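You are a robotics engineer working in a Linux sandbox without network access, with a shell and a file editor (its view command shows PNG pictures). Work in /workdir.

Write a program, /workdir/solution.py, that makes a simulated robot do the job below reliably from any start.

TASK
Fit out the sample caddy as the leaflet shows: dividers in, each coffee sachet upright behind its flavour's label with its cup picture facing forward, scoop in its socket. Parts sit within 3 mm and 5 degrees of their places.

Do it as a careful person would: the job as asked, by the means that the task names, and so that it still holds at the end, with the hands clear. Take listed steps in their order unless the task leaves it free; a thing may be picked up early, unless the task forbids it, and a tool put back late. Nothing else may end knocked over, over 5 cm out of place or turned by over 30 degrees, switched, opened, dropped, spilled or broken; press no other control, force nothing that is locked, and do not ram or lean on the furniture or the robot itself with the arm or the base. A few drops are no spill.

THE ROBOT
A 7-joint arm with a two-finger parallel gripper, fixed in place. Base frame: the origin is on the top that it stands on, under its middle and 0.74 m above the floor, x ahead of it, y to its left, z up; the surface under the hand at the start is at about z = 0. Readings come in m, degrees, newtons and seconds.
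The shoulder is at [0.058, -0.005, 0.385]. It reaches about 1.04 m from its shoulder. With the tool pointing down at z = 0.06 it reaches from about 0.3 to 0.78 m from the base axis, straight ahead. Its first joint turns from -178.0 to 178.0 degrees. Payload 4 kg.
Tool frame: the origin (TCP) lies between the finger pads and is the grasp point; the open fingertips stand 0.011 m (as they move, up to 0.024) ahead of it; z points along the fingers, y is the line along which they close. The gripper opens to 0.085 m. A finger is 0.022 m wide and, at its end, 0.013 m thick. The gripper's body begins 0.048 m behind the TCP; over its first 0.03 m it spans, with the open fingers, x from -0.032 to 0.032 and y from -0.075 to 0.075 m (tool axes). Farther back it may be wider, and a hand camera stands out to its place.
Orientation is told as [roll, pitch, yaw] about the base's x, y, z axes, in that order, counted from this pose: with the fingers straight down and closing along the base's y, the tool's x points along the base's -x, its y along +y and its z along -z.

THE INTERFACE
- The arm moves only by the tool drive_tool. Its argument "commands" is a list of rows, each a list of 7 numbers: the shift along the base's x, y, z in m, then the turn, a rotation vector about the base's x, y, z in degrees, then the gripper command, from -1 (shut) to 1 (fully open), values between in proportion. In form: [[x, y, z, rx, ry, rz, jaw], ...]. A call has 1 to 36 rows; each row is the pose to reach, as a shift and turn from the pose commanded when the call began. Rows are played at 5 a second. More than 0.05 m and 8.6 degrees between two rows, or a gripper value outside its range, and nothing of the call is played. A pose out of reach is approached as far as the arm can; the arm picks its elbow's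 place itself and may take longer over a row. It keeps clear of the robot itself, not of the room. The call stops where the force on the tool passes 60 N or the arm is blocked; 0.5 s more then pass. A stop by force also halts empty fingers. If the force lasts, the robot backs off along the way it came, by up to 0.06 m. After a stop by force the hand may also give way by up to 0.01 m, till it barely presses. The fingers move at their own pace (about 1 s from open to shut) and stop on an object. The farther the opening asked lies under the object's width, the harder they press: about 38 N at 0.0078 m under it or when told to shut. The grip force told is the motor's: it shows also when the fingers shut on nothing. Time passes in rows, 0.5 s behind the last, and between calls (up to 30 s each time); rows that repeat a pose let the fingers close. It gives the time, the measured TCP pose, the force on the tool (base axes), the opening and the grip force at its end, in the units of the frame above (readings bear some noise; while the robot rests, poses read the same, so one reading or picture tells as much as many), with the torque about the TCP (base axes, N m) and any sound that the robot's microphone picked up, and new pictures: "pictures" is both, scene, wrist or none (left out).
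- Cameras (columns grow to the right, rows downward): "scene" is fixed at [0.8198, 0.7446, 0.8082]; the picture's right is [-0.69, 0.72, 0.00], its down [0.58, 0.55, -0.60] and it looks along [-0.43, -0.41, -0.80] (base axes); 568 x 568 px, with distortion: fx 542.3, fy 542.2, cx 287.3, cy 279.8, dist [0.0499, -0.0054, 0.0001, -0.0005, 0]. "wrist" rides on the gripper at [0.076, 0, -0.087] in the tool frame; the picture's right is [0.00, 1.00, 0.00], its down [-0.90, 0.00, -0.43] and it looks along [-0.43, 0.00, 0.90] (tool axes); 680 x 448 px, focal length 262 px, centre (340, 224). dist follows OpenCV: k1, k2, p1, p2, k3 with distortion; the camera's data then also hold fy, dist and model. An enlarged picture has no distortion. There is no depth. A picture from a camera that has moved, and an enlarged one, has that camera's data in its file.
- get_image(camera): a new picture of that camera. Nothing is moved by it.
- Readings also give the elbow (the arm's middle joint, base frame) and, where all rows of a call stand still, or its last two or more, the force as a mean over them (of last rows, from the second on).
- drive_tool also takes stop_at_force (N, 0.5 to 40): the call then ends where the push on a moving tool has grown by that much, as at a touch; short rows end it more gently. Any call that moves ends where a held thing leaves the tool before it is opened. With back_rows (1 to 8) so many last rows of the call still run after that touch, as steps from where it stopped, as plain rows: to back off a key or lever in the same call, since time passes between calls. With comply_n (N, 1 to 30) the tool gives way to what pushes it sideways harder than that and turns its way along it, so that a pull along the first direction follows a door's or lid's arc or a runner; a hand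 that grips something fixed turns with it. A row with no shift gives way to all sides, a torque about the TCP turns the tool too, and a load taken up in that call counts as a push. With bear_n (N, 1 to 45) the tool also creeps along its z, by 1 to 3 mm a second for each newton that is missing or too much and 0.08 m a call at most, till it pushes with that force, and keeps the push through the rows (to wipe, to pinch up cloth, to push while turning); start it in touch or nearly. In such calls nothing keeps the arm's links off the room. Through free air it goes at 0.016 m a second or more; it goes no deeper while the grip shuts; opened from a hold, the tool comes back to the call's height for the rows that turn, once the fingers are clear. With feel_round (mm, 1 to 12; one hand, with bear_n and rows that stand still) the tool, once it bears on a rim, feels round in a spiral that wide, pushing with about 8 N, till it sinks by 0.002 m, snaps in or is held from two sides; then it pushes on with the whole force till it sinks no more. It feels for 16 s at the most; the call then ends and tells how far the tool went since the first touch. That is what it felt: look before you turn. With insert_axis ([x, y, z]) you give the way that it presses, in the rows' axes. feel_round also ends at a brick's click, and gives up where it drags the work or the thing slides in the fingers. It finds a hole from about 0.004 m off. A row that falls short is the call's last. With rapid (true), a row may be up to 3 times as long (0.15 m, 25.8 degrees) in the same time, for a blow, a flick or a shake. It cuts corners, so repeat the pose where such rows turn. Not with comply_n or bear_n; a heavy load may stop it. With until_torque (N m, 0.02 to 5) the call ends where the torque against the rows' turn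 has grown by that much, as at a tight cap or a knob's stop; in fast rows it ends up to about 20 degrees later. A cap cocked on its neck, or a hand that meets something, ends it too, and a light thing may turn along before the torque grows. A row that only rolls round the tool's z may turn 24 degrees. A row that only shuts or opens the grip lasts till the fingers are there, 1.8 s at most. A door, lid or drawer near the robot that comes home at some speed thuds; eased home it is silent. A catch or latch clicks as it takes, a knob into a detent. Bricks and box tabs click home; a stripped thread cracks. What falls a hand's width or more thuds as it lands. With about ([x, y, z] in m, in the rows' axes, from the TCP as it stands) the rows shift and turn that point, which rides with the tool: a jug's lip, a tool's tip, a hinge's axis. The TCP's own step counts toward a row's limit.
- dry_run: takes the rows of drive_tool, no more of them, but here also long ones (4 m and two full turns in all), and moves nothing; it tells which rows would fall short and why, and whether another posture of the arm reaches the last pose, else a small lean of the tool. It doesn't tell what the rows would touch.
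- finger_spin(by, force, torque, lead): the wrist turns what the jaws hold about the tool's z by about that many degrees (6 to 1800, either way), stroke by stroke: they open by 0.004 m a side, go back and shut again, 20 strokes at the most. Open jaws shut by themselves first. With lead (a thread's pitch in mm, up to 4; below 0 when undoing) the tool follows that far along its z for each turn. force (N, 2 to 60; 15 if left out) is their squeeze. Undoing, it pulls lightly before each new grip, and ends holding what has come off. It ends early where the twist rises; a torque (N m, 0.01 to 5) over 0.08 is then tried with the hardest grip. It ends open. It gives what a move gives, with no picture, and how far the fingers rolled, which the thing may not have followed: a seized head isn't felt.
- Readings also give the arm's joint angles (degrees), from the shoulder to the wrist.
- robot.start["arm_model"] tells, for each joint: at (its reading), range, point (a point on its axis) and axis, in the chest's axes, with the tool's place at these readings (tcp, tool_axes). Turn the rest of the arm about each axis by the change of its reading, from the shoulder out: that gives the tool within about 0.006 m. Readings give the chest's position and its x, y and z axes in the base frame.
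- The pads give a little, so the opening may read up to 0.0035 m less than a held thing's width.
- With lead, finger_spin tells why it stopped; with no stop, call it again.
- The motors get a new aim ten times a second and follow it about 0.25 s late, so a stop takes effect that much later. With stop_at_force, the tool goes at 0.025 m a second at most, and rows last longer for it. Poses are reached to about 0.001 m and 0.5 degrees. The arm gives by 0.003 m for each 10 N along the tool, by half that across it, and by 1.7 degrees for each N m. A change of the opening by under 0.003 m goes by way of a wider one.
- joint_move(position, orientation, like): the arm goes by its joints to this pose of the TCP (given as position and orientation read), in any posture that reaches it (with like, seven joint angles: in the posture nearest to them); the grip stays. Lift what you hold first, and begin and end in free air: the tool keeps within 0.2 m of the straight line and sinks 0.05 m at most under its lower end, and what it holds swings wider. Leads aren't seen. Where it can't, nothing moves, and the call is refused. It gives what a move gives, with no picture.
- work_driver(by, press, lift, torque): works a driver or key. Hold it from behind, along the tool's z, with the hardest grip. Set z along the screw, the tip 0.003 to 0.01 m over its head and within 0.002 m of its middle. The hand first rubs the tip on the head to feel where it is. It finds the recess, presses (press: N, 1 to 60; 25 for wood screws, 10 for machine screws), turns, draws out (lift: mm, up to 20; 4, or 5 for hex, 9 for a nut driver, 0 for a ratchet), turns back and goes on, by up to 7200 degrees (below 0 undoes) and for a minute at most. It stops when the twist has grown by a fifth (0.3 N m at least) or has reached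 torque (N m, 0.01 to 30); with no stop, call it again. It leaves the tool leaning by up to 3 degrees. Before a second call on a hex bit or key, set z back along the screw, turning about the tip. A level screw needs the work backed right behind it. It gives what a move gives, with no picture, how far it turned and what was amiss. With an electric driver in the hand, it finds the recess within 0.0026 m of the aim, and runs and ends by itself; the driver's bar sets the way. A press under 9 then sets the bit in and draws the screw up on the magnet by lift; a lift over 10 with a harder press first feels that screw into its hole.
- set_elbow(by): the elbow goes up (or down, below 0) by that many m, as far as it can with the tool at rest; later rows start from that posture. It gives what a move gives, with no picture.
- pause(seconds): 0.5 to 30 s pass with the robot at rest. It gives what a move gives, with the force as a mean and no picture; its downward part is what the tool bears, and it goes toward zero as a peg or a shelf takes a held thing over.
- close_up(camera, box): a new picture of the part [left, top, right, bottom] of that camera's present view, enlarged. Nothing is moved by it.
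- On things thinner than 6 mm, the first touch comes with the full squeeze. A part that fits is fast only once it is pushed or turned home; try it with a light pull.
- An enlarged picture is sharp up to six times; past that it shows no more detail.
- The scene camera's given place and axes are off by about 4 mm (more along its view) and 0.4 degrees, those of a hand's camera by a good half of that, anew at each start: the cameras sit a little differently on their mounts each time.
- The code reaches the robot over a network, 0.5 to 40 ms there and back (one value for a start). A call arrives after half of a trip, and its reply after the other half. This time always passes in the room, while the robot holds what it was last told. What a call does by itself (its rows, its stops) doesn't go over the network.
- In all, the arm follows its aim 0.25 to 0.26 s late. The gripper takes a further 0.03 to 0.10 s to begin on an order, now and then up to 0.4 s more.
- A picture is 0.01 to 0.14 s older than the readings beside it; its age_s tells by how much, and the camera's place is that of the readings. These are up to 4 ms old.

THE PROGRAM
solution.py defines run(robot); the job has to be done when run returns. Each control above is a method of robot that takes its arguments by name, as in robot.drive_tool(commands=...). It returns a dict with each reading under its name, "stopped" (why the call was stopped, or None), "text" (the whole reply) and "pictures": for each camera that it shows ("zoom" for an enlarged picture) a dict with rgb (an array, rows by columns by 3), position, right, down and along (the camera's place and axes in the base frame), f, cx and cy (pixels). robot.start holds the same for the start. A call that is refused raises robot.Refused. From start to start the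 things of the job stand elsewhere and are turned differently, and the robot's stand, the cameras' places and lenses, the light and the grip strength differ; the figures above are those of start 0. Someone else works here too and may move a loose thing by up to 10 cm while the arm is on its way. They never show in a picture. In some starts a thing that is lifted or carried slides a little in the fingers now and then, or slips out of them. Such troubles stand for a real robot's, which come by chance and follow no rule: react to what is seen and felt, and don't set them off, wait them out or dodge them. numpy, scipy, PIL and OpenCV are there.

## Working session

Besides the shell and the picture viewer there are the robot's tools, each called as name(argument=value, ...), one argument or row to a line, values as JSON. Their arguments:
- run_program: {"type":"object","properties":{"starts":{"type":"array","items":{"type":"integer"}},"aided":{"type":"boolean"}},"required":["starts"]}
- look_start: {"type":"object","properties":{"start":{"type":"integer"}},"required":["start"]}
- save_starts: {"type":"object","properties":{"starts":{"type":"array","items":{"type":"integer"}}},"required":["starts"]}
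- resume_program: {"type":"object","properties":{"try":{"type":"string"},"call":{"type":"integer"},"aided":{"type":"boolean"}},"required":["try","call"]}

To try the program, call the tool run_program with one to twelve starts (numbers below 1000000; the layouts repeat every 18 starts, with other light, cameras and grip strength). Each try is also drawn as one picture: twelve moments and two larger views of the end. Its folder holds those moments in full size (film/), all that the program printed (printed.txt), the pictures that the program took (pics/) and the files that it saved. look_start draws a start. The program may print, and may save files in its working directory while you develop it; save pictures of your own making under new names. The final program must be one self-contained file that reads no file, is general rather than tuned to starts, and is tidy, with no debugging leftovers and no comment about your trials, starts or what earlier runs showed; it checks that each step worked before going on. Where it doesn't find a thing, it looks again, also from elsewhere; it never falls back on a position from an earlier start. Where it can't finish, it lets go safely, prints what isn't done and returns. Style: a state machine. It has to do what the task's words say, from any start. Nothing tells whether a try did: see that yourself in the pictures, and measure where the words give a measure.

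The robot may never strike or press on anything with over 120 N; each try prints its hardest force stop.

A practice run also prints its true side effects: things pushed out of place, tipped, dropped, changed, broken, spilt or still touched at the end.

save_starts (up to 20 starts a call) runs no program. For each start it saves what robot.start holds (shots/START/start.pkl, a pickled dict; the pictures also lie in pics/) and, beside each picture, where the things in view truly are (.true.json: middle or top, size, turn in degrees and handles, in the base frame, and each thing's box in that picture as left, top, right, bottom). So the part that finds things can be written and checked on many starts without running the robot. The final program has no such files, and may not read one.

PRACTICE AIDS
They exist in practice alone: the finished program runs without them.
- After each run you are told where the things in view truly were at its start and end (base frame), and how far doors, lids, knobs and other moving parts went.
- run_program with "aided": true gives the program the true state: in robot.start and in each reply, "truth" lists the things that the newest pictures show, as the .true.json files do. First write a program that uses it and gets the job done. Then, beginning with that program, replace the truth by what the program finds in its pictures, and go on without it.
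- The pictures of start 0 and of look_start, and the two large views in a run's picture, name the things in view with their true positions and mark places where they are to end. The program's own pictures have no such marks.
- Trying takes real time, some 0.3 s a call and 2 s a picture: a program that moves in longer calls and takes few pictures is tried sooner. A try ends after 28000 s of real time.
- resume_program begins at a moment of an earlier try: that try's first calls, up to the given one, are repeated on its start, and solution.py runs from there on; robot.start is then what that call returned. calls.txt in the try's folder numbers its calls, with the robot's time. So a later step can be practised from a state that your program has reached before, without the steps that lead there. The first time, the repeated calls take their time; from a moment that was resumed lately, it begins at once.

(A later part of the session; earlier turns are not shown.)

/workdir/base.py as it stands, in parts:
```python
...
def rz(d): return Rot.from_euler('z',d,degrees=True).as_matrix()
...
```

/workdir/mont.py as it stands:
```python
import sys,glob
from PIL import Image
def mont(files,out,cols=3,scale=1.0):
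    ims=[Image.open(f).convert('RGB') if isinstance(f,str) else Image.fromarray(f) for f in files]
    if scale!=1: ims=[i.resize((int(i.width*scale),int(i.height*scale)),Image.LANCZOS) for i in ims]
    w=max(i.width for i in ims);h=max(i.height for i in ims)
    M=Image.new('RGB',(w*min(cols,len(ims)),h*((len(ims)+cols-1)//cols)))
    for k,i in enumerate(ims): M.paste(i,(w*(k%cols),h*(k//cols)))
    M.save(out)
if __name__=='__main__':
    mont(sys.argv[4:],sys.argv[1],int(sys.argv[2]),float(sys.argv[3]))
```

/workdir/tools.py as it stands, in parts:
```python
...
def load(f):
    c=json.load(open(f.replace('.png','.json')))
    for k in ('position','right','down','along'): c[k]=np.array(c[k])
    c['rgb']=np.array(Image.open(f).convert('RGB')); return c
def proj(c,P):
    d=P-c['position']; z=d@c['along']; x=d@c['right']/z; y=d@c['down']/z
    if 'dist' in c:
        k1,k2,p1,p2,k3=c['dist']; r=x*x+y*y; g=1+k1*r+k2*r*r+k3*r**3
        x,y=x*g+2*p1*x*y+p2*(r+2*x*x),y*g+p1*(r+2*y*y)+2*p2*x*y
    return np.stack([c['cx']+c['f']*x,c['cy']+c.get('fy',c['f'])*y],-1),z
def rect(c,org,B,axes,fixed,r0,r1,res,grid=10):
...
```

View /workdir/pics/a.png

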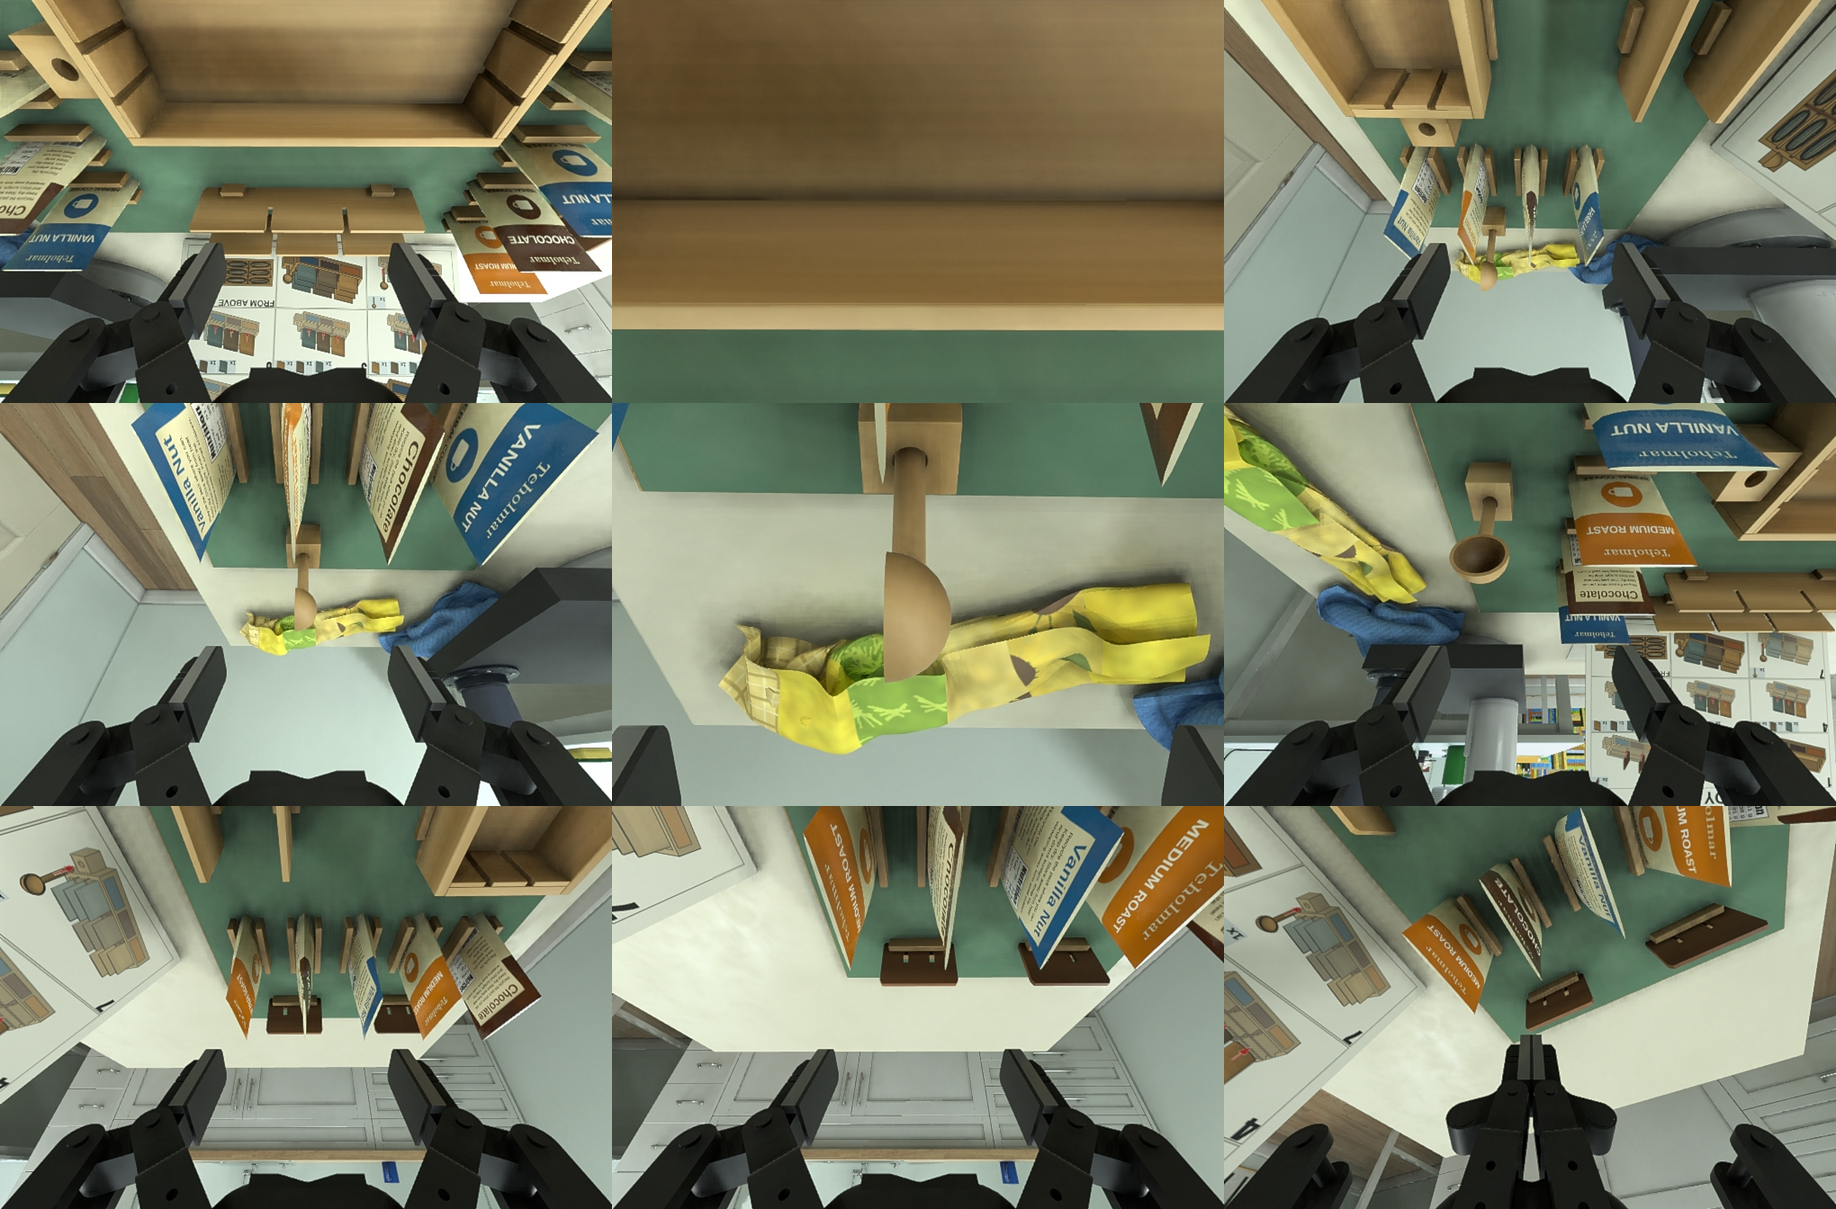

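```bash
cd /workdir; cat > calib0.py <<'E'
from tools import *
from scipy.optimize import least_squares
from scipy.ndimage import map_coordinates, gaussian_filter1d
np.set_printoptions(suppress=True,precision=3)
files=[f for r in ('005','006') for f in sorted(glob.glob(f'runs/{r}_start0/pics/*.png')) if 'scene' not in f]
pics=[load(f) for f in files]
def corr(c,m):
    A=np.stack([c['right'],c['down'],c['along']],1); u,s,vt=np.linalg.svd(A); A=u@vt
    A2=A@Rot.from_rotvec(m[3:6],degrees=True).as_matrix()
    return dict(c,position=c['position']+A@m[:3]/1000,right=A2[:,0],down=A2[:,1],along=A2[:,2],f=c['f']*(1+m[6]/1000))
names=['x','y','z','yaw','L','W','bx','by','bz','byaw','BL','BW','sx','sw','sz']
x0=np.r_[np.zeros(7),-5,-75,59,0,121,44,0,0,8,0,360,160,153,16,48.]
def model(x):
    cx,cy,cz,cyaw,L,W,bx,by,bz,byaw,BL,BW,sx,sw,sz=x[7:]
    E=[]
    def seg(a,b,n,out,kind):
        t=np.linspace(0,1,n)[:,None]; P=np.array(a)*(1-t)+np.array(b)*t
        R,o=(rz(cyaw),[cx,cy,0]) if kind<2 else (rz(byaw),[bx,by,0])
        P=(P@R.T+o)@rz(180).T/1000+[.41,.36,0]
        E.append((P,np.tile(rz(180)@R@np.array(out,float),(n,1)),np.full(n,kind)))
    for s in (1,-1):
        seg((-L+3,s*W,cz),(L-3,s*W,cz),60,(0,s,0),0)
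        seg((s*L,-W+3,cz),(s*L,W-3,cz),30,(s,0,0),0)
        seg((128,s*sw,sz),(sx-2,s*sw,sz),10,(0,s,0),1)
        seg((-BL+3,s*BW,bz),(BL-3,s*BW,bz),100,(0,s,0),2)
        seg((s*BL,-BW+3,bz),(s*BL,BW-3,bz),50,(s,0,0),2)
    seg((sx,-sw+2,sz),(sx,sw-2,sz),10,(1,0,0),1)
    return [np.concatenate(e) for e in zip(*E)]
def measure(x,rng):
    P,N,K=model(x); obs=[]
    for i,c0 in enumerate(pics):
        c=corr(c0,x[:7]); q,z=proj(c,P); T=np.cross(N,[0,0,1]); t=proj(c,P+T*1e-3)[0]-q; t/=np.linalg.norm(t,axis=1)[:,None]
        n=t[:,::-1]*[1,-1]; o=proj(c,P+N*1e-3)[0]-q; n*=np.sign((n*o).sum(1))[:,None]; n[K==2]*=-1
        ok=(z>0.03)&(z<0.4)&(q>15).all(1)&(q<[665,433]).all(1)&((((P-c['position'])*N).sum(1)>0)|(K==2))
        if not ok.any(): continue
        idx=np.where(ok)[0]; w=max(4,int(rng*c['f']/np.median(z[ok])/1000)); s=np.arange(-w-3,w+3.1,.5)
        S=q[idx,None]+s[None,:,None]*n[idx,None]-.5
        im=cv2.remap(c['rgb'].astype('f4'),S[...,0].astype('f4'),S[...,1].astype('f4'),cv2.INTER_LINEAR)
        F=im[...,0]-0.8*im[...,1]; g=-gaussian_filter1d(F,1.6,axis=1,order=1); k=g[:,6:-6].argmax(1)+6; r=np.arange(len(idx))
        a,b,d=g[r,k-1],g[r,k],g[r,k+1]; off=s[k]+.5*.5*(a-d)/np.minimum(a-2*b+d,-1e-6)
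        ins,out=im[r,k-6],im[r,np.minimum(k+6,len(s)-1)]
        good=(b>2)&(b>=a)&(b>=d)&(out[:,1]>1.15*out[:,0])&(ins[:,0]>ins[:,1]*0.95)
        idx=idx[good]
        if len(idx): obs.append((i,idx,q[idx]+off[good,None]*n[idx],n[idx],z[idx]/c['f']*1000))
    return obs
def res(x,obs,split=False):
    P,N,K=model(x); R=[]
    for i,idx,q,n,sc in obs:
        R.append(((proj(corr(pics[i],x[:7]),P[idx])[0]-q)*n).sum(1)*sc)
    return R if split else np.concatenate(R+[(x-x0)*0.01])
x=x0.copy()
for rng in (5,3,1.5,1.5):
    obs=measure(x,rng); x=least_squares(res,x,args=(obs,),loss='cauchy',f_scale=rng/6,max_nfev=15).x
    r=res(x,obs); print(len(r),np.median(abs(r)),x[:7],dict(zip(names,x[7:].round(2).tolist())))
K=model(x)[2]
print(' '.join(f"{files[o[0]][5:8]}/{files[o[0]][-13:-8]}:{np.median(abs(r)):.2f}" for o,r in zip(obs,res(x,obs,True))))
np.save('mount0.npy',x[:7])
E
time python3 calib0.py
```

```text
6081 0.12799008205696988 [-0.266 -2.171 -0.723 -0.011 -0.145  0.083 -0.875] {'x': -5.75, 'y': -74.26, 'z': 59.03, 'yaw': -0.01, 'L': 120.95, 'W': 43.89, 'bx': -0.53, 'by': 0.88, 'bz': 8.02, 'byaw': -0.02, 'BL': 357.5, 'BW': 157.62, 'sx': 153.0, 'sw': 16.06, 'sz': 49.95}
6791 0.1300186598474038 [-0.287 -2.045 -0.524  0.014 -0.144  0.086 -1.574] {'x': -5.74, 'y': -74.25, 'z': 59.05, 'yaw': -0.01, 'L': 120.94, 'W': 43.88, 'bx': -0.51, 'by': 0.86, 'bz': 7.93, 'byaw': -0.02, 'BL': 357.58, 'BW': 157.67, 'sx': 152.95, 'sw': 16.07, 'sz': 50.01}
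6790 0.12582267794012664 [-0.314 -2.046 -0.482  0.019 -0.14   0.087 -1.633] {'x': -5.73, 'y': -74.25, 'z': 59.05, 'yaw': -0.01, 'L': 120.92, 'W': 43.87, 'bx': -0.48, 'by': 0.86, 'bz': 7.89, 'byaw': -0.02, 'BL': 357.58, 'BW': 157.68, 'sx': 152.88, 'sw': 16.06, 'sz': 50.06}
6790 0.12607461340549023 [-0.314 -2.047 -0.479  0.019 -0.14   0.087 -1.645] {'x': -5.74, 'y': -74.25, 'z': 59.05, 'yaw': -0.01, 'L': 120.92, 'W': 43.86, 'bx': -0.48, 'by': 0.86, 'bz': 7.88, 'byaw': -0.02, 'BL': 357.58, 'BW': 157.68, 'sx': 152.88, 'sw': 16.06, 'sz': 50.06}
005/000_w:0.04 005/002_w:0.31 005/003_w:0.08 005//005_:0.09 005//006_:0.09 005/007_w:0.06 005//008_:0.10 005//009_:0.11 005/010_w:0.16 005//011_:0.11 005//012_:0.12 005/013_w:0.11 005//015_:0.19 005//016_:0.03 005/017_w:0.10 005/020_w:0.09 005//022_:0.20 005/023_w:0.33 005//024_:0.12 005//025_:0.08 005/026_w:0.11 005//028_:0.05 005//029_:0.08 005/030_w:0.17 005/031_w:0.13 005/032_w:0.20 005/034_w:0.29 005//035_:0.51 005//036_:0.46 005/037_w:0.24 005//040_:0.25 005/041_w:0.24 005//042_:0.15 005//043_:0.10 005/044_w:0.11 005//046_:0.28 005//047_:0.26 005/048_w:0.17 005//050_:0.22 005/051_w:0.17 005//052_:0.19 005//053_:0.16 006/000_w:0.04 006/043_w:0.14 006//044_:0.14 006//045_:0.08 006/046_w:0.08 006//048_:0.34 006//049_:0.23 006/050_w:0.12 006//051_:0.24 006//052_:0.03 006/053_w:0.09 006//054_:0.10 006//055_:0.07 006/056_w:0.10 006//058_:0.03 006//059_:0.02 006/060_w:0.21 006//061_:0.25 006//062_:0.20 006/063_w:0.12 006/064_w:0.19 006//066_:0.02 006/067_w:0.09 006/069_w:0.11 006//070_:0.16 006//071_:0.15 006/072_w:0.19 006//073_:0.11 006//074_:0.09 006/075_w:0.12 006//077_:0.15 006//078_:0.23 006/079_w:0.31 006/080_w:0.08 006//081_:0.14 006//082_:0.24 006/083_w:0.36 006//085_:0.11 006//086_:0.26 006/087_w:0.09 006//089_:0.19 006/092_w:0.09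 006/093_w:0.08 006/095_w:0.08 006/096_w:0.08 006/097_w:0.09 006/098_w:0.12
real	0m12.643s
user	0m13.596s
sys	0m0.935s
```

```bash
cd /workdir; cat >> tools.py <<'E'
def corr(c,m):
    A=np.stack([c['right'],c['down'],c['along']],1); u,s,vt=np.linalg.svd(A); A=u@vt
    A2=A@Rot.from_rotvec(m[3:6],degrees=True).as_matrix()
    return dict(c,position=c['position']+A@m[:3]/1000,right=A2[:,0],down=A2[:,1],along=A2[:,2])
E
python3 - <<'E'
from tools import *
from mont import mont
m=np.load('mount0.npy')
org=np.array([.4105,.3592,0]);B=rz(180)
L=lambda n:corr(load(f'runs/006_start0/pics/{n}.png'),m)
ims=[rect(L('066_zoom'),org,B,(0,2),63,(-125,0),(0,120),4.5),rect(L('074_zoom'),org,B,(1,2),310,(-100,10),(0,130),4.5),rect(L('078_zoom'),org,B,(0,2),-56,(170,340),(0,130),3.5),
rect(L('086_zoom'),org,B,(1,2),-303,(20,120),(0,100),5.5),rect(L('075_wrist'),org,B,(0,2),-56,(170,340),(0,130),3.5),rect(L('075_wrist'),org,B,(0,1),108,(170,340),(-130,20),3.5)]
mont(ims,'pics/a.png',3)
E
```

```text
(no output)
```

View /workdir/pics/a.png

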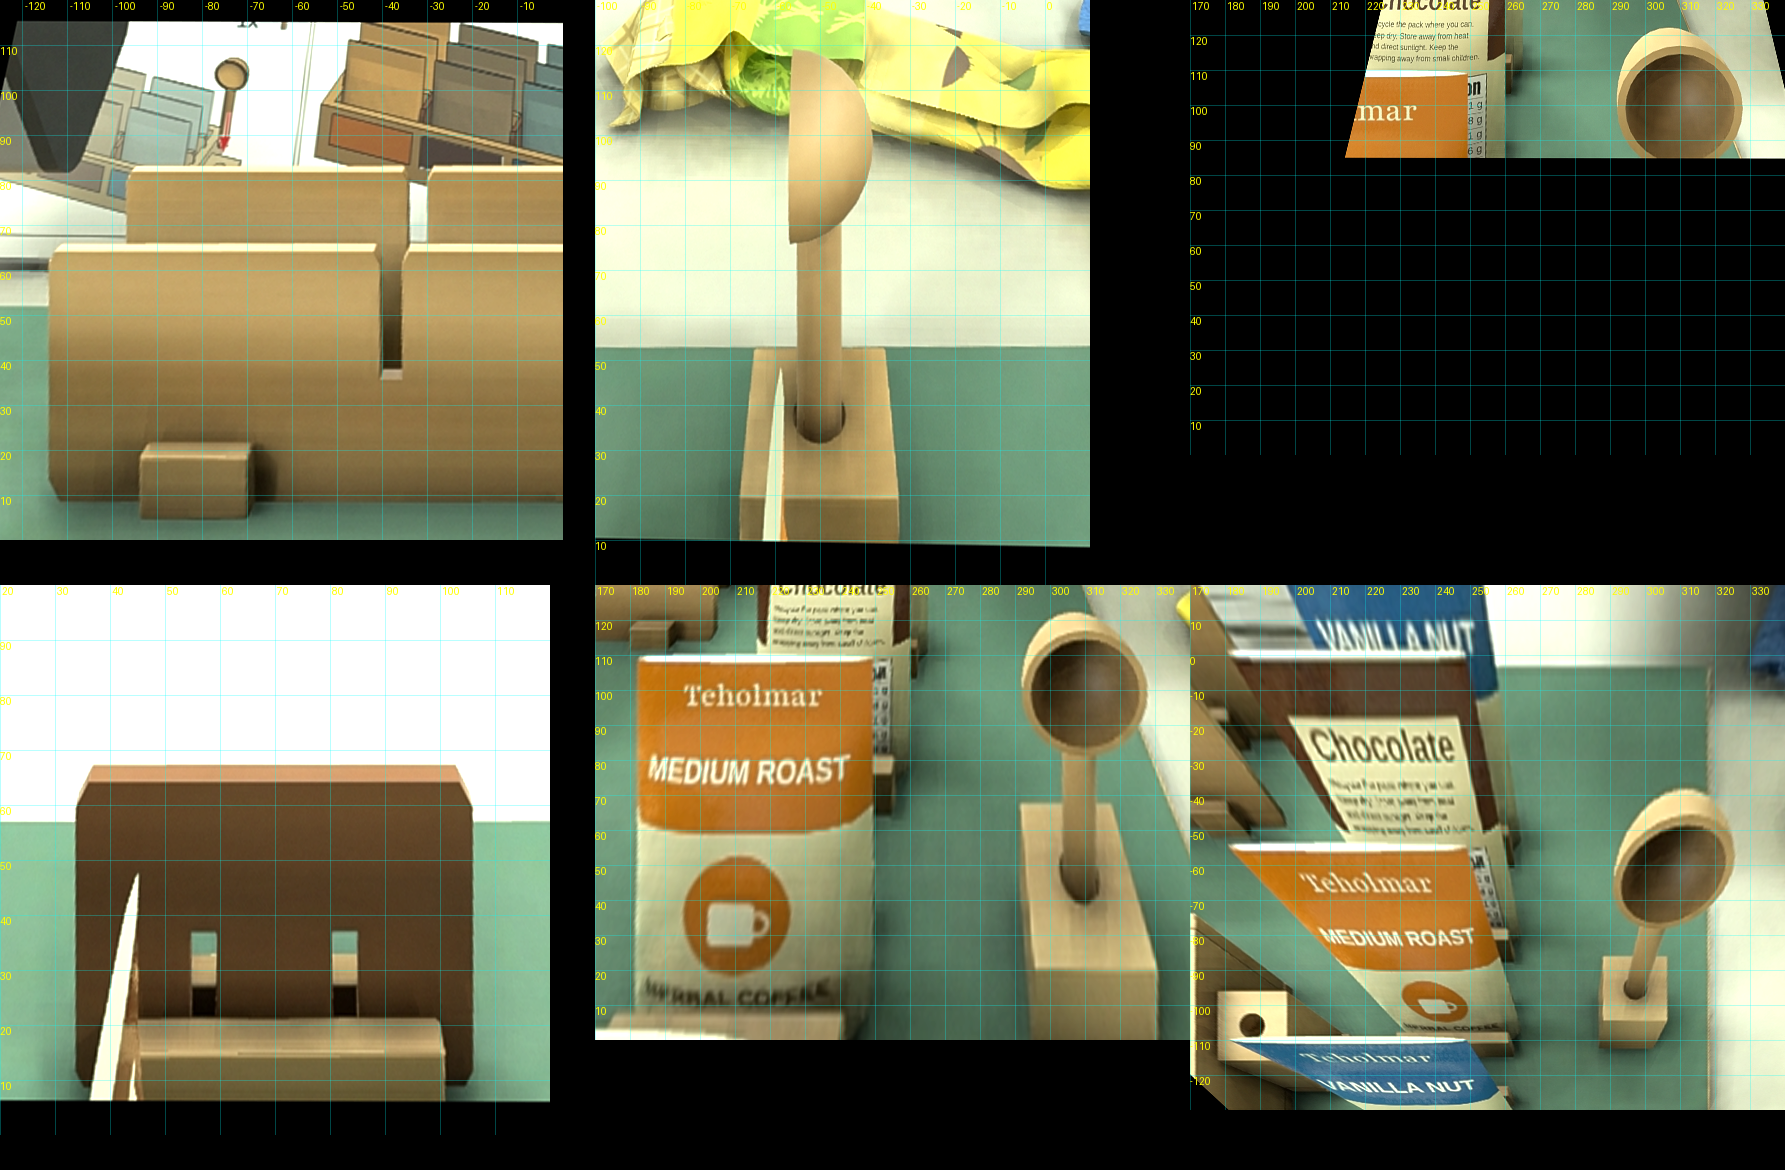

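```bash
cd /workdir; cat > m_motion.py <<'E'
import numpy as np, cv2
from scipy.spatial.transform import Rotation as Rot
UP = np.array([0.0, 0.0, 1.0])
def rot(axis, degrees):
    return Rot.from_rotvec(np.asarray(axis, float) * degrees, degrees=True).as_matrix()
def rz(d): return rot(UP, d)
def wrap(a, period=360.0):
    return (a + period / 2) % period - period / 2
def heading(v):
    return np.degrees(np.arctan2(v[1], v[0]))
def tool(yaw, lean=0.0):
    return rz(yaw) @ rot([0, 1, 0], lean) @ np.diag([1.0, -1.0, -1.0])
def split(R):
    axis = np.cross(-UP, R[:, 2]); s = np.linalg.norm(axis)
    tilt = axis / max(s, 1e-9) * np.degrees(np.arctan2(s, -R[2, 2]))
    return heading(rot(tilt, -1) @ R[:, 0]), tilt
class Arm:
    def __init__(s, robot):
        s.robot = robot; s.jaw = 1.0
        s.shoulder = np.array([60., 0, 385.]); s.hand=310.
        s.note(robot.start)
    def note(s, r):
        s.r = r
        s.p = np.array(r['position']) * 1000
        s.R = Rot.from_euler('xyz', r['orientation'], degrees=True).as_matrix() @ np.diag([-1., 1., -1.])
        s.F = np.array(r.get('mean force', r['force'])); s.T=np.array(r['torque']); s.width = r['width'] * 1000
        s.short = 'out of reach' in r['text']
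        return r
    def drive(s, rows, **kw):
        "rows: (shift mm, turn deg)"
        return s.note(s.robot.drive_tool(commands=[[*map(float, np.array(d) / 1000), *map(float, w), float(s.jaw)] for d, w in rows], **kw))
    def az(s, p, R):
        return heading(p - s.hand * R[:, 2] - s.shoulder)
    def opening(s, mm):
        s.jaw = float(np.clip(mm / 42.5 - 1, -1, 1))
    def go(s, p, R=None, step=40, turn=7.5, hold=1, **kw):
        R = s.R if R is None else R
        p0, R0 = s.p, s.R
        y0, t0 = split(R0); y1, t1 = split(R)
        a0 = s.az(p0, R0); j7 = s.r['joint angles'][6]
        u0 = j7 + wrap(y0 - a0 - j7)
        a1 = s.az(p, R)
        dy = wrap(a1 - a0) + wrap(y1 - a1) - u0
        if abs(wrap(y1 - y0)) < 15: dy = wrap(y1 - y0)
        n = max(1, int(np.ceil(max(np.linalg.norm(p - p0) / step, (abs(dy) + np.linalg.norm(t1 - t0)) / turn))))
        path = [(p0 + (p - p0) * k, rot(t0 + (t1 - t0) * k, 1) @ tool(y0 + dy * k)) for k in np.arange(1, n + 1) / n]
        while path:
            part, path = path[:22], path[22:]
            rows = [(q - p0, Rot.from_matrix(Q @ R0.T).as_rotvec(degrees=True)) for q, Q in part]
            p0, R0 = part[-1]
            r = s.drive(rows + rows[-1:] * (0 if path else hold), **(kw if not path else {k: v for k, v in kw.items() if k != 'pictures'}))
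            if r['stopped'] or s.short: return False
        return True
    def shift(s, d, w=(0, 0, 0), step=20, hold=1, **kw):
        d = np.array(d, float); w = np.array(w, float)
        n = max(1, int(np.ceil(max(np.linalg.norm(d) / step, np.linalg.norm(w) / 7))))
        rows = [(d * k / n, w * k / n) for k in range(1, n + 1)]
        return not s.drive(rows + rows[-1:] * hold, **kw)['stopped']
    def grip(s, mm, rows=2, **kw):
        s.opening(mm); s.drive([((0, 0, 0), (0, 0, 0))] * rows, **kw)
E
cat > ex3.py <<'E'
def run(robot):
    np.set_printoptions(suppress=True,precision=2)
    a=Arm(robot)
    B=rz(180); c=np.array([410.5,359.2,0])
    W=lambda x,y,z:c+B@np.array([x,y,z])
    def say(t):
        y,tl=split(B.T@a.R)
        print(t,'p',B.T@(a.p-c),'yaw %.2f'%y,tl[:2],'F',B.T@a.F,'T',B.T@a.T,'w',round(a.width,1),a.r['finger_force'],a.r['stopped'] or '', 'SHORT' if a.short else '',a.r.get('sound',''))
    a.go(np.r_[a.p[:2],360]); 
    for ys,yt in ((115,-62),(65,-88)):
        R=tool(180+180)
        a.opening(25)
        a.go(W(0,ys,180),R); print(a.r['joint angles'])
        a.go(W(0,ys,110),R,pictures='wrist'); say('pre')
        a.go(W(0,ys,68),R,step=10,stop_at_force=5); say('at')
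        a.grip(0,pictures='wrist'); say('shut')
        a.shift([0,0,85],pictures='wrist'); say('lifted')
        a.go(W(-5,yt,150),R); say('over')
        a.go(W(-5,yt,126),R,step=10); say('over')
        a.go(W(-5,yt,122),R,step=10,pictures='wrist'); say('over')
        robot.close_up(camera='wrist',box=[227,0,453,150]);robot.close_up(camera='wrist',box=[227,150,453,300])
        a.shift([0,0,-60],step=3,stop_at_force=3,pictures='wrist'); say('down'); print(a.r['text'])
        a.grip(12); say('open')
        a.shift([0,0,80],pictures='wrist'); say('up')
E
cat m_motion.py ex3.py > solution.py
```

```text
(no output)
```

run_program(
  starts=[0],
)

```text
start 0: the program ran to its end; ended at 41 s after 28 calls; force stops 0; side effects: none; picture: runs/007_start0/film.png
truly, at the start (base frame, m): long divider middle [0.41, 0.295, 0.036], turned 180.0 degrees; long divider middle [0.41, 0.245, 0.036], turned 180.0 degrees; short divider middle [0.715, 0.43, 0.036], turned -90.0 degrees; short divider middle [0.715, 0.29, 0.036], turned -90.0 degrees; medium roast sachet middle [0.615, 0.25, 0.058], turned 180.0 degrees; medium roast sachet middle [0.195, 0.415, 0.058], turned 180.0 degrees; medium roast sachet middle [0.615, 0.415, 0.058], turned 0.0 degrees; chocolate sachet middle [0.615, 0.47, 0.058], turned 180.0 degrees; chocolate sachet middle [0.195, 0.36, 0.058], turned 0.0 degrees; chocolate sachet middle [0.615, 0.305, 0.058], turned 180.0 degrees; vanilla nut sachet middle [0.615, 0.36, 0.058], turned 180.0 degrees; vanilla nut sachet middle [0.195, 0.305, 0.058], turned 180.0 degrees; vanilla nut sachet middle [0.195, 0.47, 0.058], turned 180.0 degrees; coffee scoop middle [0.1, 0.407, 0.063], turned 180.0 degrees; caddy leaflet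 middle [0.43, 0.073, 0.133], turned 178.0 degrees
truly, at the end (base frame, m): long divider middle [0.416, 0.448, 0.042], turned 180.0 degrees; long divider middle [0.415, 0.422, 0.042], turned -180.0 degrees; short divider middle [0.715, 0.43, 0.036], turned -90.0 degrees; short divider middle [0.715, 0.29, 0.036], turned -90.0 degrees; medium roast sachet middle [0.615, 0.25, 0.058], turned 180.0 degrees; medium roast sachet middle [0.195, 0.415, 0.058], turned 180.0 degrees; medium roast sachet middle [0.615, 0.415, 0.058], turned 0.0 degrees; chocolate sachet middle [0.615, 0.47, 0.058], turned 180.0 degrees; chocolate sachet middle [0.195, 0.36, 0.058], turned 0.0 degrees; chocolate sachet middle [0.615, 0.305, 0.058], turned 180.0 degrees; vanilla nut sachet middle [0.615, 0.36, 0.058], turned 180.0 degrees; vanilla nut sachet middle [0.195, 0.305, 0.058], turned 180.0 degrees; vanilla nut sachet middle [0.195, 0.47, 0.058], turned 180.0 degrees; coffee scoop middle [0.1, 0.407, 0.063], turned 180.0 degrees; sample caddy middle [0.399, 0.435, 0.034], turned 180.0 degrees; caddy board middle [0.41, 0.36, 0.019], turned 180.0 degrees

force: [0.3, -0.2, 0.2]
torque: [0.01, 0.02, -0.01]
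width: 0.0039
finger_force: 33.8
joint angles: [48.0, 51.6, -3.0, 83.2, 3.5, 45.3, -52.3]
elbow: [0.2838, 0.2416, 0.649]
joints allow a turn about the tool's z of: [170.0, -270.0]
chest position: [-0.0001, 0.0001, 0.3847]
chest axes: [[1.0, 0.0, 0.0], [0.0, 1.0, 0.0], [0.0, 0.0, 1.0]]
stopped in row 4: the force on the tool changed by as much as was asked; the commanded pose now lies on the row's line, as far along as the tool got
open p [ -5.6 -62.5 116.2] yaw -179.90 [0.1 0.1] F [ 0.19 -0.02 -0.25] T [ 0.01 -0.02  0.02] w 12.0 0.0   
up p [ -6.4 -61.  196.7] yaw -179.90 [0.1 0.1] F [-0.8 -0.3  0.5] T [-0.02 -0.01  0.  ] w 12.0 0.0   
[37.7, 36.3, -3.7, 102.2, 3.3, 41.5, -43.5]
pre p [ -1.9  66.1 108.4] yaw -179.90 [ 0.2 -0.2] F [ 0.1 -0.4  0.2] T [ 0.04 -0.01 -0.03] w 24.9 0.0   
at p [ 1.2 65.6 68.9] yaw -179.90 [-0.1  0.2] F [ 0.1 -0.2  0.4] T [-0.02  0.04 -0.02] w 24.9 0.0   
shut p [ 1.1 65.1 69. ] yaw -179.90 [-0.2  0.2] F [ 0.08 -0.83 -0.04] T [-0.07 -0.   -0.04] w 3.8 33.9   
lifted p [  0.6  64.3 154.6] yaw -179.90 [-0.1  0.2] F [ 0.7 -1.1  0.3] T [-0.02  0.01  0.01] w 3.8 33.7   
over p [ -4.9 -87.5 148.7] yaw -179.90 [-0.3 -0.2] F [-0.4 -0.8  0.4] T [-0.    0.02 -0.02] w 3.8 34.5   
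over p [ -4.7 -87.6 126.1] yaw 180.00 [0.2 0.1] F [ 0.4  0.3 -0.3] T [ 0.02 -0.02  0.  ] w 3.8 33.8   
over p [ -3.8 -88.6 121.9] yaw -179.90 [0.2 0.1] F [0.5 0.  0.2] T [-0.02  0.02 -0.03] w 3.8 33.9   
down p [ -4.8 -88.6  75. ] yaw 180.00 [0.2 0.2] F [0.8 0.4 1.1] T [ 0.02  0.09 -0.01] w 3.8 33.7 stopped in row 18: the force on the tool changed by as much as was asked; the commanded pose now lies on the row's line, as far along as the tool got  
time: 38.2
position: [0.4153, 0.4478, 0.075]
orientation: [0.2, 0.2, -180.0]
force: [-0.8, -0.4, 1.1]
torque: [-0.02, -0.09, -0.01]
width: 0.0038
finger_force: 33.7
joint angles: [51.0, 57.5, -1.1, 78.8, 1.7, 43.8, -52.8]
elbow: [0.2864, 0.2755, 0.6098]
joints allow a turn about the tool's z of: [160.0, -270.0]
chest position: [-0.0001, 0.0001, 0.3847]
chest axes: [[1.0, 0.0, 0.0], [0.0, 1.0, 0.0], [0.0, 0.0, 1.0]]
stopped in row 18: the force on the tool changed by as much as was asked; the commanded pose now lies on the row's line, as far along as the tool got
open p [ -5.  -88.4  74.9] yaw 180.00 [-0.1 -0.2] F [-0.18  0.16  0.17] T [-0.03  0.04 -0.01] w 11.7 0.1   
up p [ -4.6 -88.3 154.8] yaw 180.00 [-0.2 -0.1] F [ 0.  -0.5 -0.8] T [ 0.04  0.   -0.01] w 11.7 0.0
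```

```bash
cd /workdir; d=$(ls -d runs/*/ | tail -1); echo $d; head -c 2500 $d/printed.txt;  ls $d/pics/*.png | xargs -n1 basename | tr '\n' ' '; python3 mont.py pics/a.png 3 0.9 $(ls $d/pics/*.png | sed -n 3,11p)
```

```text
runs/007_start0/
[31.9, 33.6, -4.1, 108.0, 3.8, 38.7, -38.1]
pre p [  0.4 112.6 109.2] yaw -179.80 [-0.   0.1] F [-0.3 -0.8  0.3] T [ 0.04  0.03 -0.02] w 25.7 0.0   
at p [  0.1 116.7  69.8] yaw 179.60 [0.  0.1] F [ 0.3 -0.6  0.3] T [ 0.01 -0.02  0.01] w 25.7 0.0   
shut p [  0.3 115.5  69.8] yaw 179.80 [-0.3  0.1] F [ 0.18 -1.43 -0.12] T [-0.11  0.03  0.06] w 3.9 34.0   
lifted p [ -1.  116.6 153.5] yaw 179.60 [0.  0.1] F [-0.6 -0.3  1. ] T [-0.    0.03 -0.01] w 3.9 33.8   
over p [ -3.3 -60.5 150. ] yaw -179.90 [-0.3 -0.2] F [ 0.  -0.1 -0.2] T [ 0.02  0.   -0.01] w 3.9 34.1   
over p [ -5.7 -63.2 126.1] yaw -179.90 [0.1 0.1] F [-0.7  0.2 -0.6] T [ 0.01 -0.01  0.01] w 3.9 34.0   
over p [ -4.8 -60.9 122. ] yaw -179.90 [0.1 0.1] F [-0.2  0.2 -1.1] T [-0.03 -0.03 -0.02] w 3.9 34.0   
down p [ -5.6 -62.5 116.3] yaw -179.90 [0.1 0.1] F [-0.3  0.2  0.2] T [-0.01 -0.02 -0.01] w 3.9 33.8 stopped in row 4: the force on the tool changed by as much as was asked; the commanded pose now lies on the row's line, as far along as the tool got  
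time: 19.3
position: [0.4161, 0.4217, 0.1163]
orientation: [0.1, 0.1, -179.9]
force: [0.3, -0.2, 0.2]
torque: [0.01, 0.02, -0.01]
width: 0.0039
finger_force: 33.8
joint angles: [48.0, 51.6, -3.0, 83.2, 3.5, 45.3, -52.3]
elbow: [0.2838, 0.2416, 0.649]
joints allow a turn about the tool's z of: [170.0, -270.0]
chest position: [-0.0001, 0.0001, 0.3847]
chest axes: [[1.0, 0.0, 0.0], [0.0, 1.0, 0.0], [0.0, 0.0, 1.0]]
stopped in row 4: the force on the tool changed by as much as was asked; the commanded pose now lies on the row's line, as far along as the tool got
open p [ -5.6 -62.5 116.2] yaw -179.90 [0.1 0.1] F [ 0.19 -0.02 -0.25] T [ 0.01 -0.02  0.02] w 12.0 0.0   
up p [ -6.4 -61.  196.7] yaw -179.90 [0.1 0.1] F [-0.8 -0.3  0.5] T [-0.02 -0.01  0.  ] w 12.0 0.0   
[37.7, 36.3, -3.7, 102.2, 3.3, 41.5, -43.5]
pre p [ -1.9  66.1 108.4] yaw -179.90 [ 0.2 -0.2] F [ 0.1 -0.4  0.2] T [ 0.04 -0.01 -0.03] w 24.9 0.0   
at p [ 1.2 65.6 68.9] yaw -179.90 [-0.1  0.2] F [ 0.1 -0.2  0.4] T [-0.02  0.04 -0.02] w 24.9 0.0   
shut p [ 1.1 65.1 69. ] yaw -179.90 [-0.2  0.2] F [ 0.08 -0.83 -0.04] T [-0.07 -0.   -0.04] w 3.8 33.9   
lifted p [  0.6  64.3 154.6] yaw -179.90 [-0.1  0.2] F [ 0.7 -1.1  0.3] T [-0.02  0.01  0.01] w 3.8 33.7   
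over p [ -4.9 -87.5 148.7] yaw -179.90 [-0.3 -0.2] F [-0.4 -0.8  0.4] T [-0.    0.02 -0.02] w 3.8 34.5   
over p [ -4.7 -87.6 126.1] yaw 180.00 [0.2 0.1] F [ 0.4  0.3 -0.3] T [ 0.02 -0.02  0.  ] w 3.8 33.8   
over p [ -3.8 -88.6 121.000_scene.png 000_wrist.png 005_wrist.png 007_wrist.png 009_wrist.png 012_wrist.png 014_zoom.png 015_zoom.png 016_wrist.png 018_wrist.png 021_wrist.png 023_wrist.png 024_wrist.png 028_wrist.png 029_zoom.png 030_zoom.png 031_wrist.png 034_wrist.png 
```

View /workdir/pics/a.png

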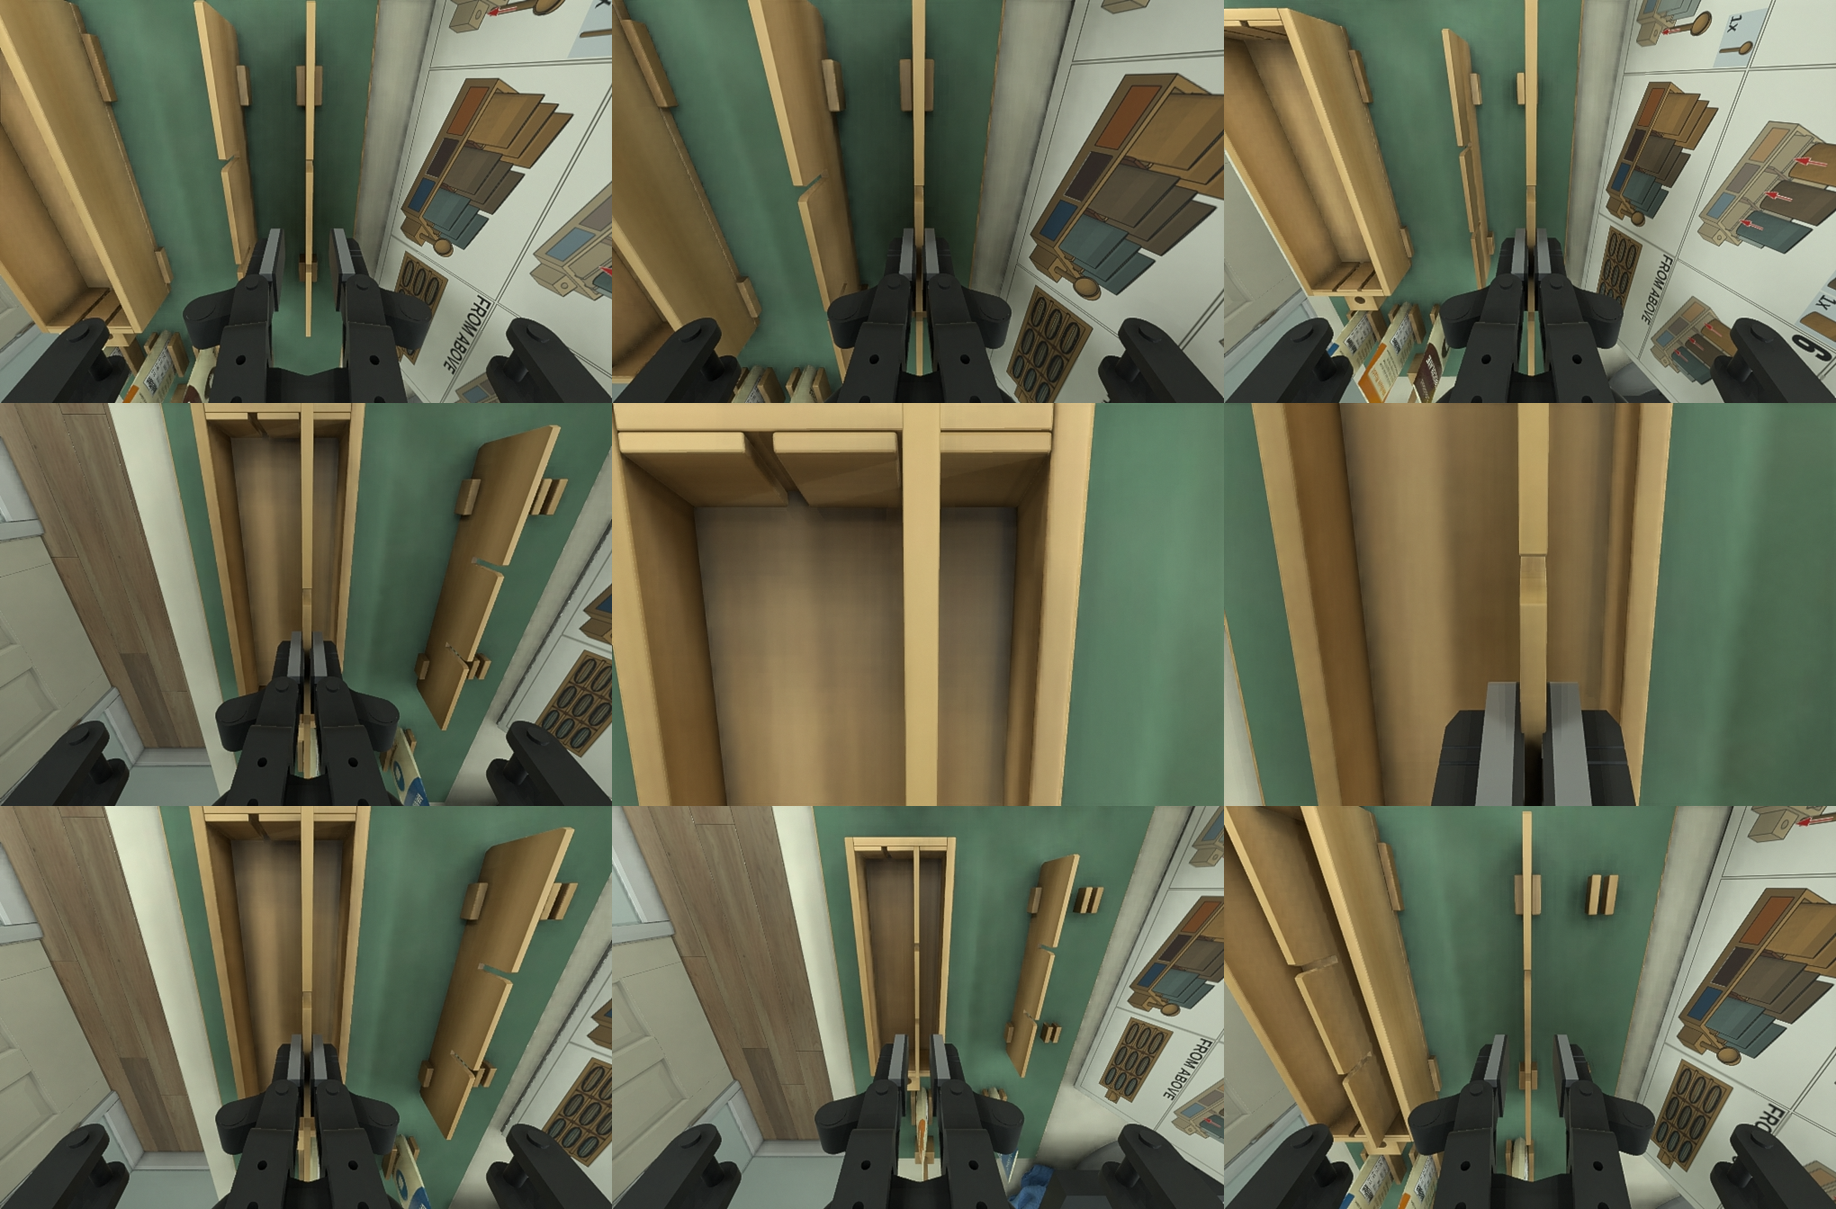

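```bash
cd /workdir; cat > ex4.py <<'E'
def run(robot):
    np.set_printoptions(suppress=True,precision=1)
    a=Arm(robot); log=open('log.txt','w')
    B=rz(180); c=np.array([410.5,359.2,0])
    W=lambda x,y,z:c+B@np.array([x,y,z])
    def say(t):
        y,tl=split(B.T@a.R)
        print(t,B.T@(a.p-c),'yaw %.1f'%y,tl[:2],'F',B.T@a.F,'T',B.T@a.T*100,'w',round(a.width,1),a.r['finger_force'],(a.r['stopped'] or '')[:18], 'SHORT' if a.short else '',a.r.get('sound',''),file=log,flush=True)
    def lean_for(spots):
        for l in sorted(range(-40,41),key=abs):
            if all(np.linalg.norm(p+[0,0,h]-310*tool(y,l)[:,2]-a.shoulder)<716 for p,y in spots for h in (0,100)): return l
    def tip(P,R,d): return P+R[:,2]*(d-24)
    a.shift([0,0,30])
    for ys,xt in ((-70,-43),(70,33)):
        l=lean_for([(W(-305,ys,70),90)]); R=tool(90,l); print('lean',l,file=log)
        a.opening(25)
        g=tip(W(-305,ys,64),R,16)
        a.go(g+[0,0,110],R); say('high')
        a.go(g+[0,0,35],R,pictures='wrist'); say('pre')
        a.go(g,R,step=10,stop_at_force=5); say('at')
        a.grip(0); say('shut'); off=a.p-W(-305,ys,8)
        a.shift([0,0,115],pictures='wrist'); say('lifted')
        a.go(W(xt,-75,125)+off,R); say('over')
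        a.go(W(xt,-75,84)+off,R,step=10); say('over')
        a.go(W(xt,-75,76)+off,R,step=10,pictures='both'); say('over')
        a.shift([0,0,-62],step=3,stop_at_force=4,pictures='wrist'); say('down')
        a.grip(14); say('open')
        a.shift([0,0,80],pictures='wrist'); say('up')
    for (xs,ys),(xt,yt),flip in (((-205,110),(-81,-49),0),((-205,-55),(-81,-75),1),((-205,55),(-5,-49),0)):
        y0=0; y1=180*flip
        l=lean_for([(W(xs,ys,110),y0)]); R=tool(y0,l); R1=tool(y1,l); print('lean',l,file=log)
        a.opening(22)
        g=tip(W(xs,ys,108),R,16)
        a.go(g+[0,0,70],R); say('high')
        a.go(g+[0,0,30],R,pictures='wrist'); say('pre')
        a.go(g,R,step=10,stop_at_force=5); say('at')
        a.grip(0,pictures='wrist'); say('shut'); off=R1@R.T@(a.p-W(xs,ys,8))
        a.shift([0,0,115],pictures='wrist'); say('lifted')
        a.go(W(xt,yt,125)+off,R1); say('over')
        a.go(W(xt,yt,84)+off,R1,step=10); say('over')
        a.go(W(xt,yt,76)+off,R1,step=10,pictures='both'); say('over')
        a.shift([0,0,-66],step=3,stop_at_force=4,pictures='wrist'); say('down')
        a.grip(13); say('open')
        a.shift([0,0,70],pictures='wrist'); say('up')
    R=tool(0); a.opening(45)
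    a.go(W(310,-47,200),R); a.go(W(310,-47,150),R,pictures='wrist'); a.go(W(310,-47,105),R,step=10,stop_at_force=5); say('at')
    a.grip(0,pictures='both'); say('shut'); off=a.p-W(310,-50,8)
    a.shift([0,0,115],pictures='both'); say('lifted')
    a.go(W(132,-75,125)+off,R); a.go(W(132,-75,64)+off,R,step=10);a.go(W(132,-75,56)+off,R,step=10,pictures='both'); say('over')
    a.shift([0,0,-50],step=3,stop_at_force=4,pictures='wrist'); say('down')
    a.grip(40); say('open')
    a.shift([0,0,70],pictures='both'); say('up')
E
cat m_motion.py ex4.py > solution.py
```

```text
(no output)
```

resume_program(
  try="runs/007_start0",
  call=28,
)

```text
start 0: the program ran to its end; ended at 180 s after 69 calls; force stops 0; side effects: none; picture: runs/008_start0/film.png
truly, at the start (base frame, m): long divider middle [0.41, 0.295, 0.036], turned 180.0 degrees; long divider middle [0.41, 0.245, 0.036], turned 180.0 degrees; short divider middle [0.715, 0.43, 0.036], turned -90.0 degrees; short divider middle [0.715, 0.29, 0.036], turned -90.0 degrees; medium roast sachet middle [0.615, 0.25, 0.058], turned 180.0 degrees; medium roast sachet middle [0.195, 0.415, 0.058], turned 180.0 degrees; medium roast sachet middle [0.615, 0.415, 0.058], turned 0.0 degrees; chocolate sachet middle [0.615, 0.47, 0.058], turned 180.0 degrees; chocolate sachet middle [0.195, 0.36, 0.058], turned 0.0 degrees; chocolate sachet middle [0.615, 0.305, 0.058], turned 180.0 degrees; vanilla nut sachet middle [0.615, 0.36, 0.058], turned 180.0 degrees; vanilla nut sachet middle [0.195, 0.305, 0.058], turned 180.0 degrees; vanilla nut sachet middle [0.195, 0.47, 0.058], turned 180.0 degrees; coffee scoop middle [0.1, 0.407, 0.063], turned 180.0 degrees; caddy leaflet middle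 [0.43, 0.073, 0.133], turned 178.0 degrees
truly, at the end (base frame, m): long divider middle [0.415, 0.448, 0.042], turned 180.0 degrees; long divider middle [0.416, 0.422, 0.042], turned 180.0 degrees; short divider middle [0.454, 0.434, 0.042], turned -90.0 degrees; short divider middle [0.378, 0.435, 0.042], turned -90.0 degrees; medium roast sachet middle [0.491, 0.408, 0.064], turned -180.0 degrees; medium roast sachet middle [0.195, 0.415, 0.058], turned 180.0 degrees; medium roast sachet middle [0.492, 0.433, 0.064], turned -180.0 degrees; chocolate sachet middle [0.615, 0.47, 0.058], turned 180.0 degrees; chocolate sachet middle [0.195, 0.36, 0.058], turned 0.0 degrees; chocolate sachet middle [0.415, 0.408, 0.064], turned -180.0 degrees; vanilla nut sachet middle [0.615, 0.36, 0.058], turned 180.0 degrees; vanilla nut sachet middle [0.195, 0.305, 0.058], turned 180.0 degrees; vanilla nut sachet middle [0.195, 0.47, 0.058], turned 180.0 degrees; coffee scoop middle [0.278, 0.431, 0.069], turned -180.0 degrees; sample caddy middle [0.399, 0.435, 0.034], turned 180.0 degrees; caddy board middle [0.41, 0.36, 0.019], turned 180.0 degrees
```

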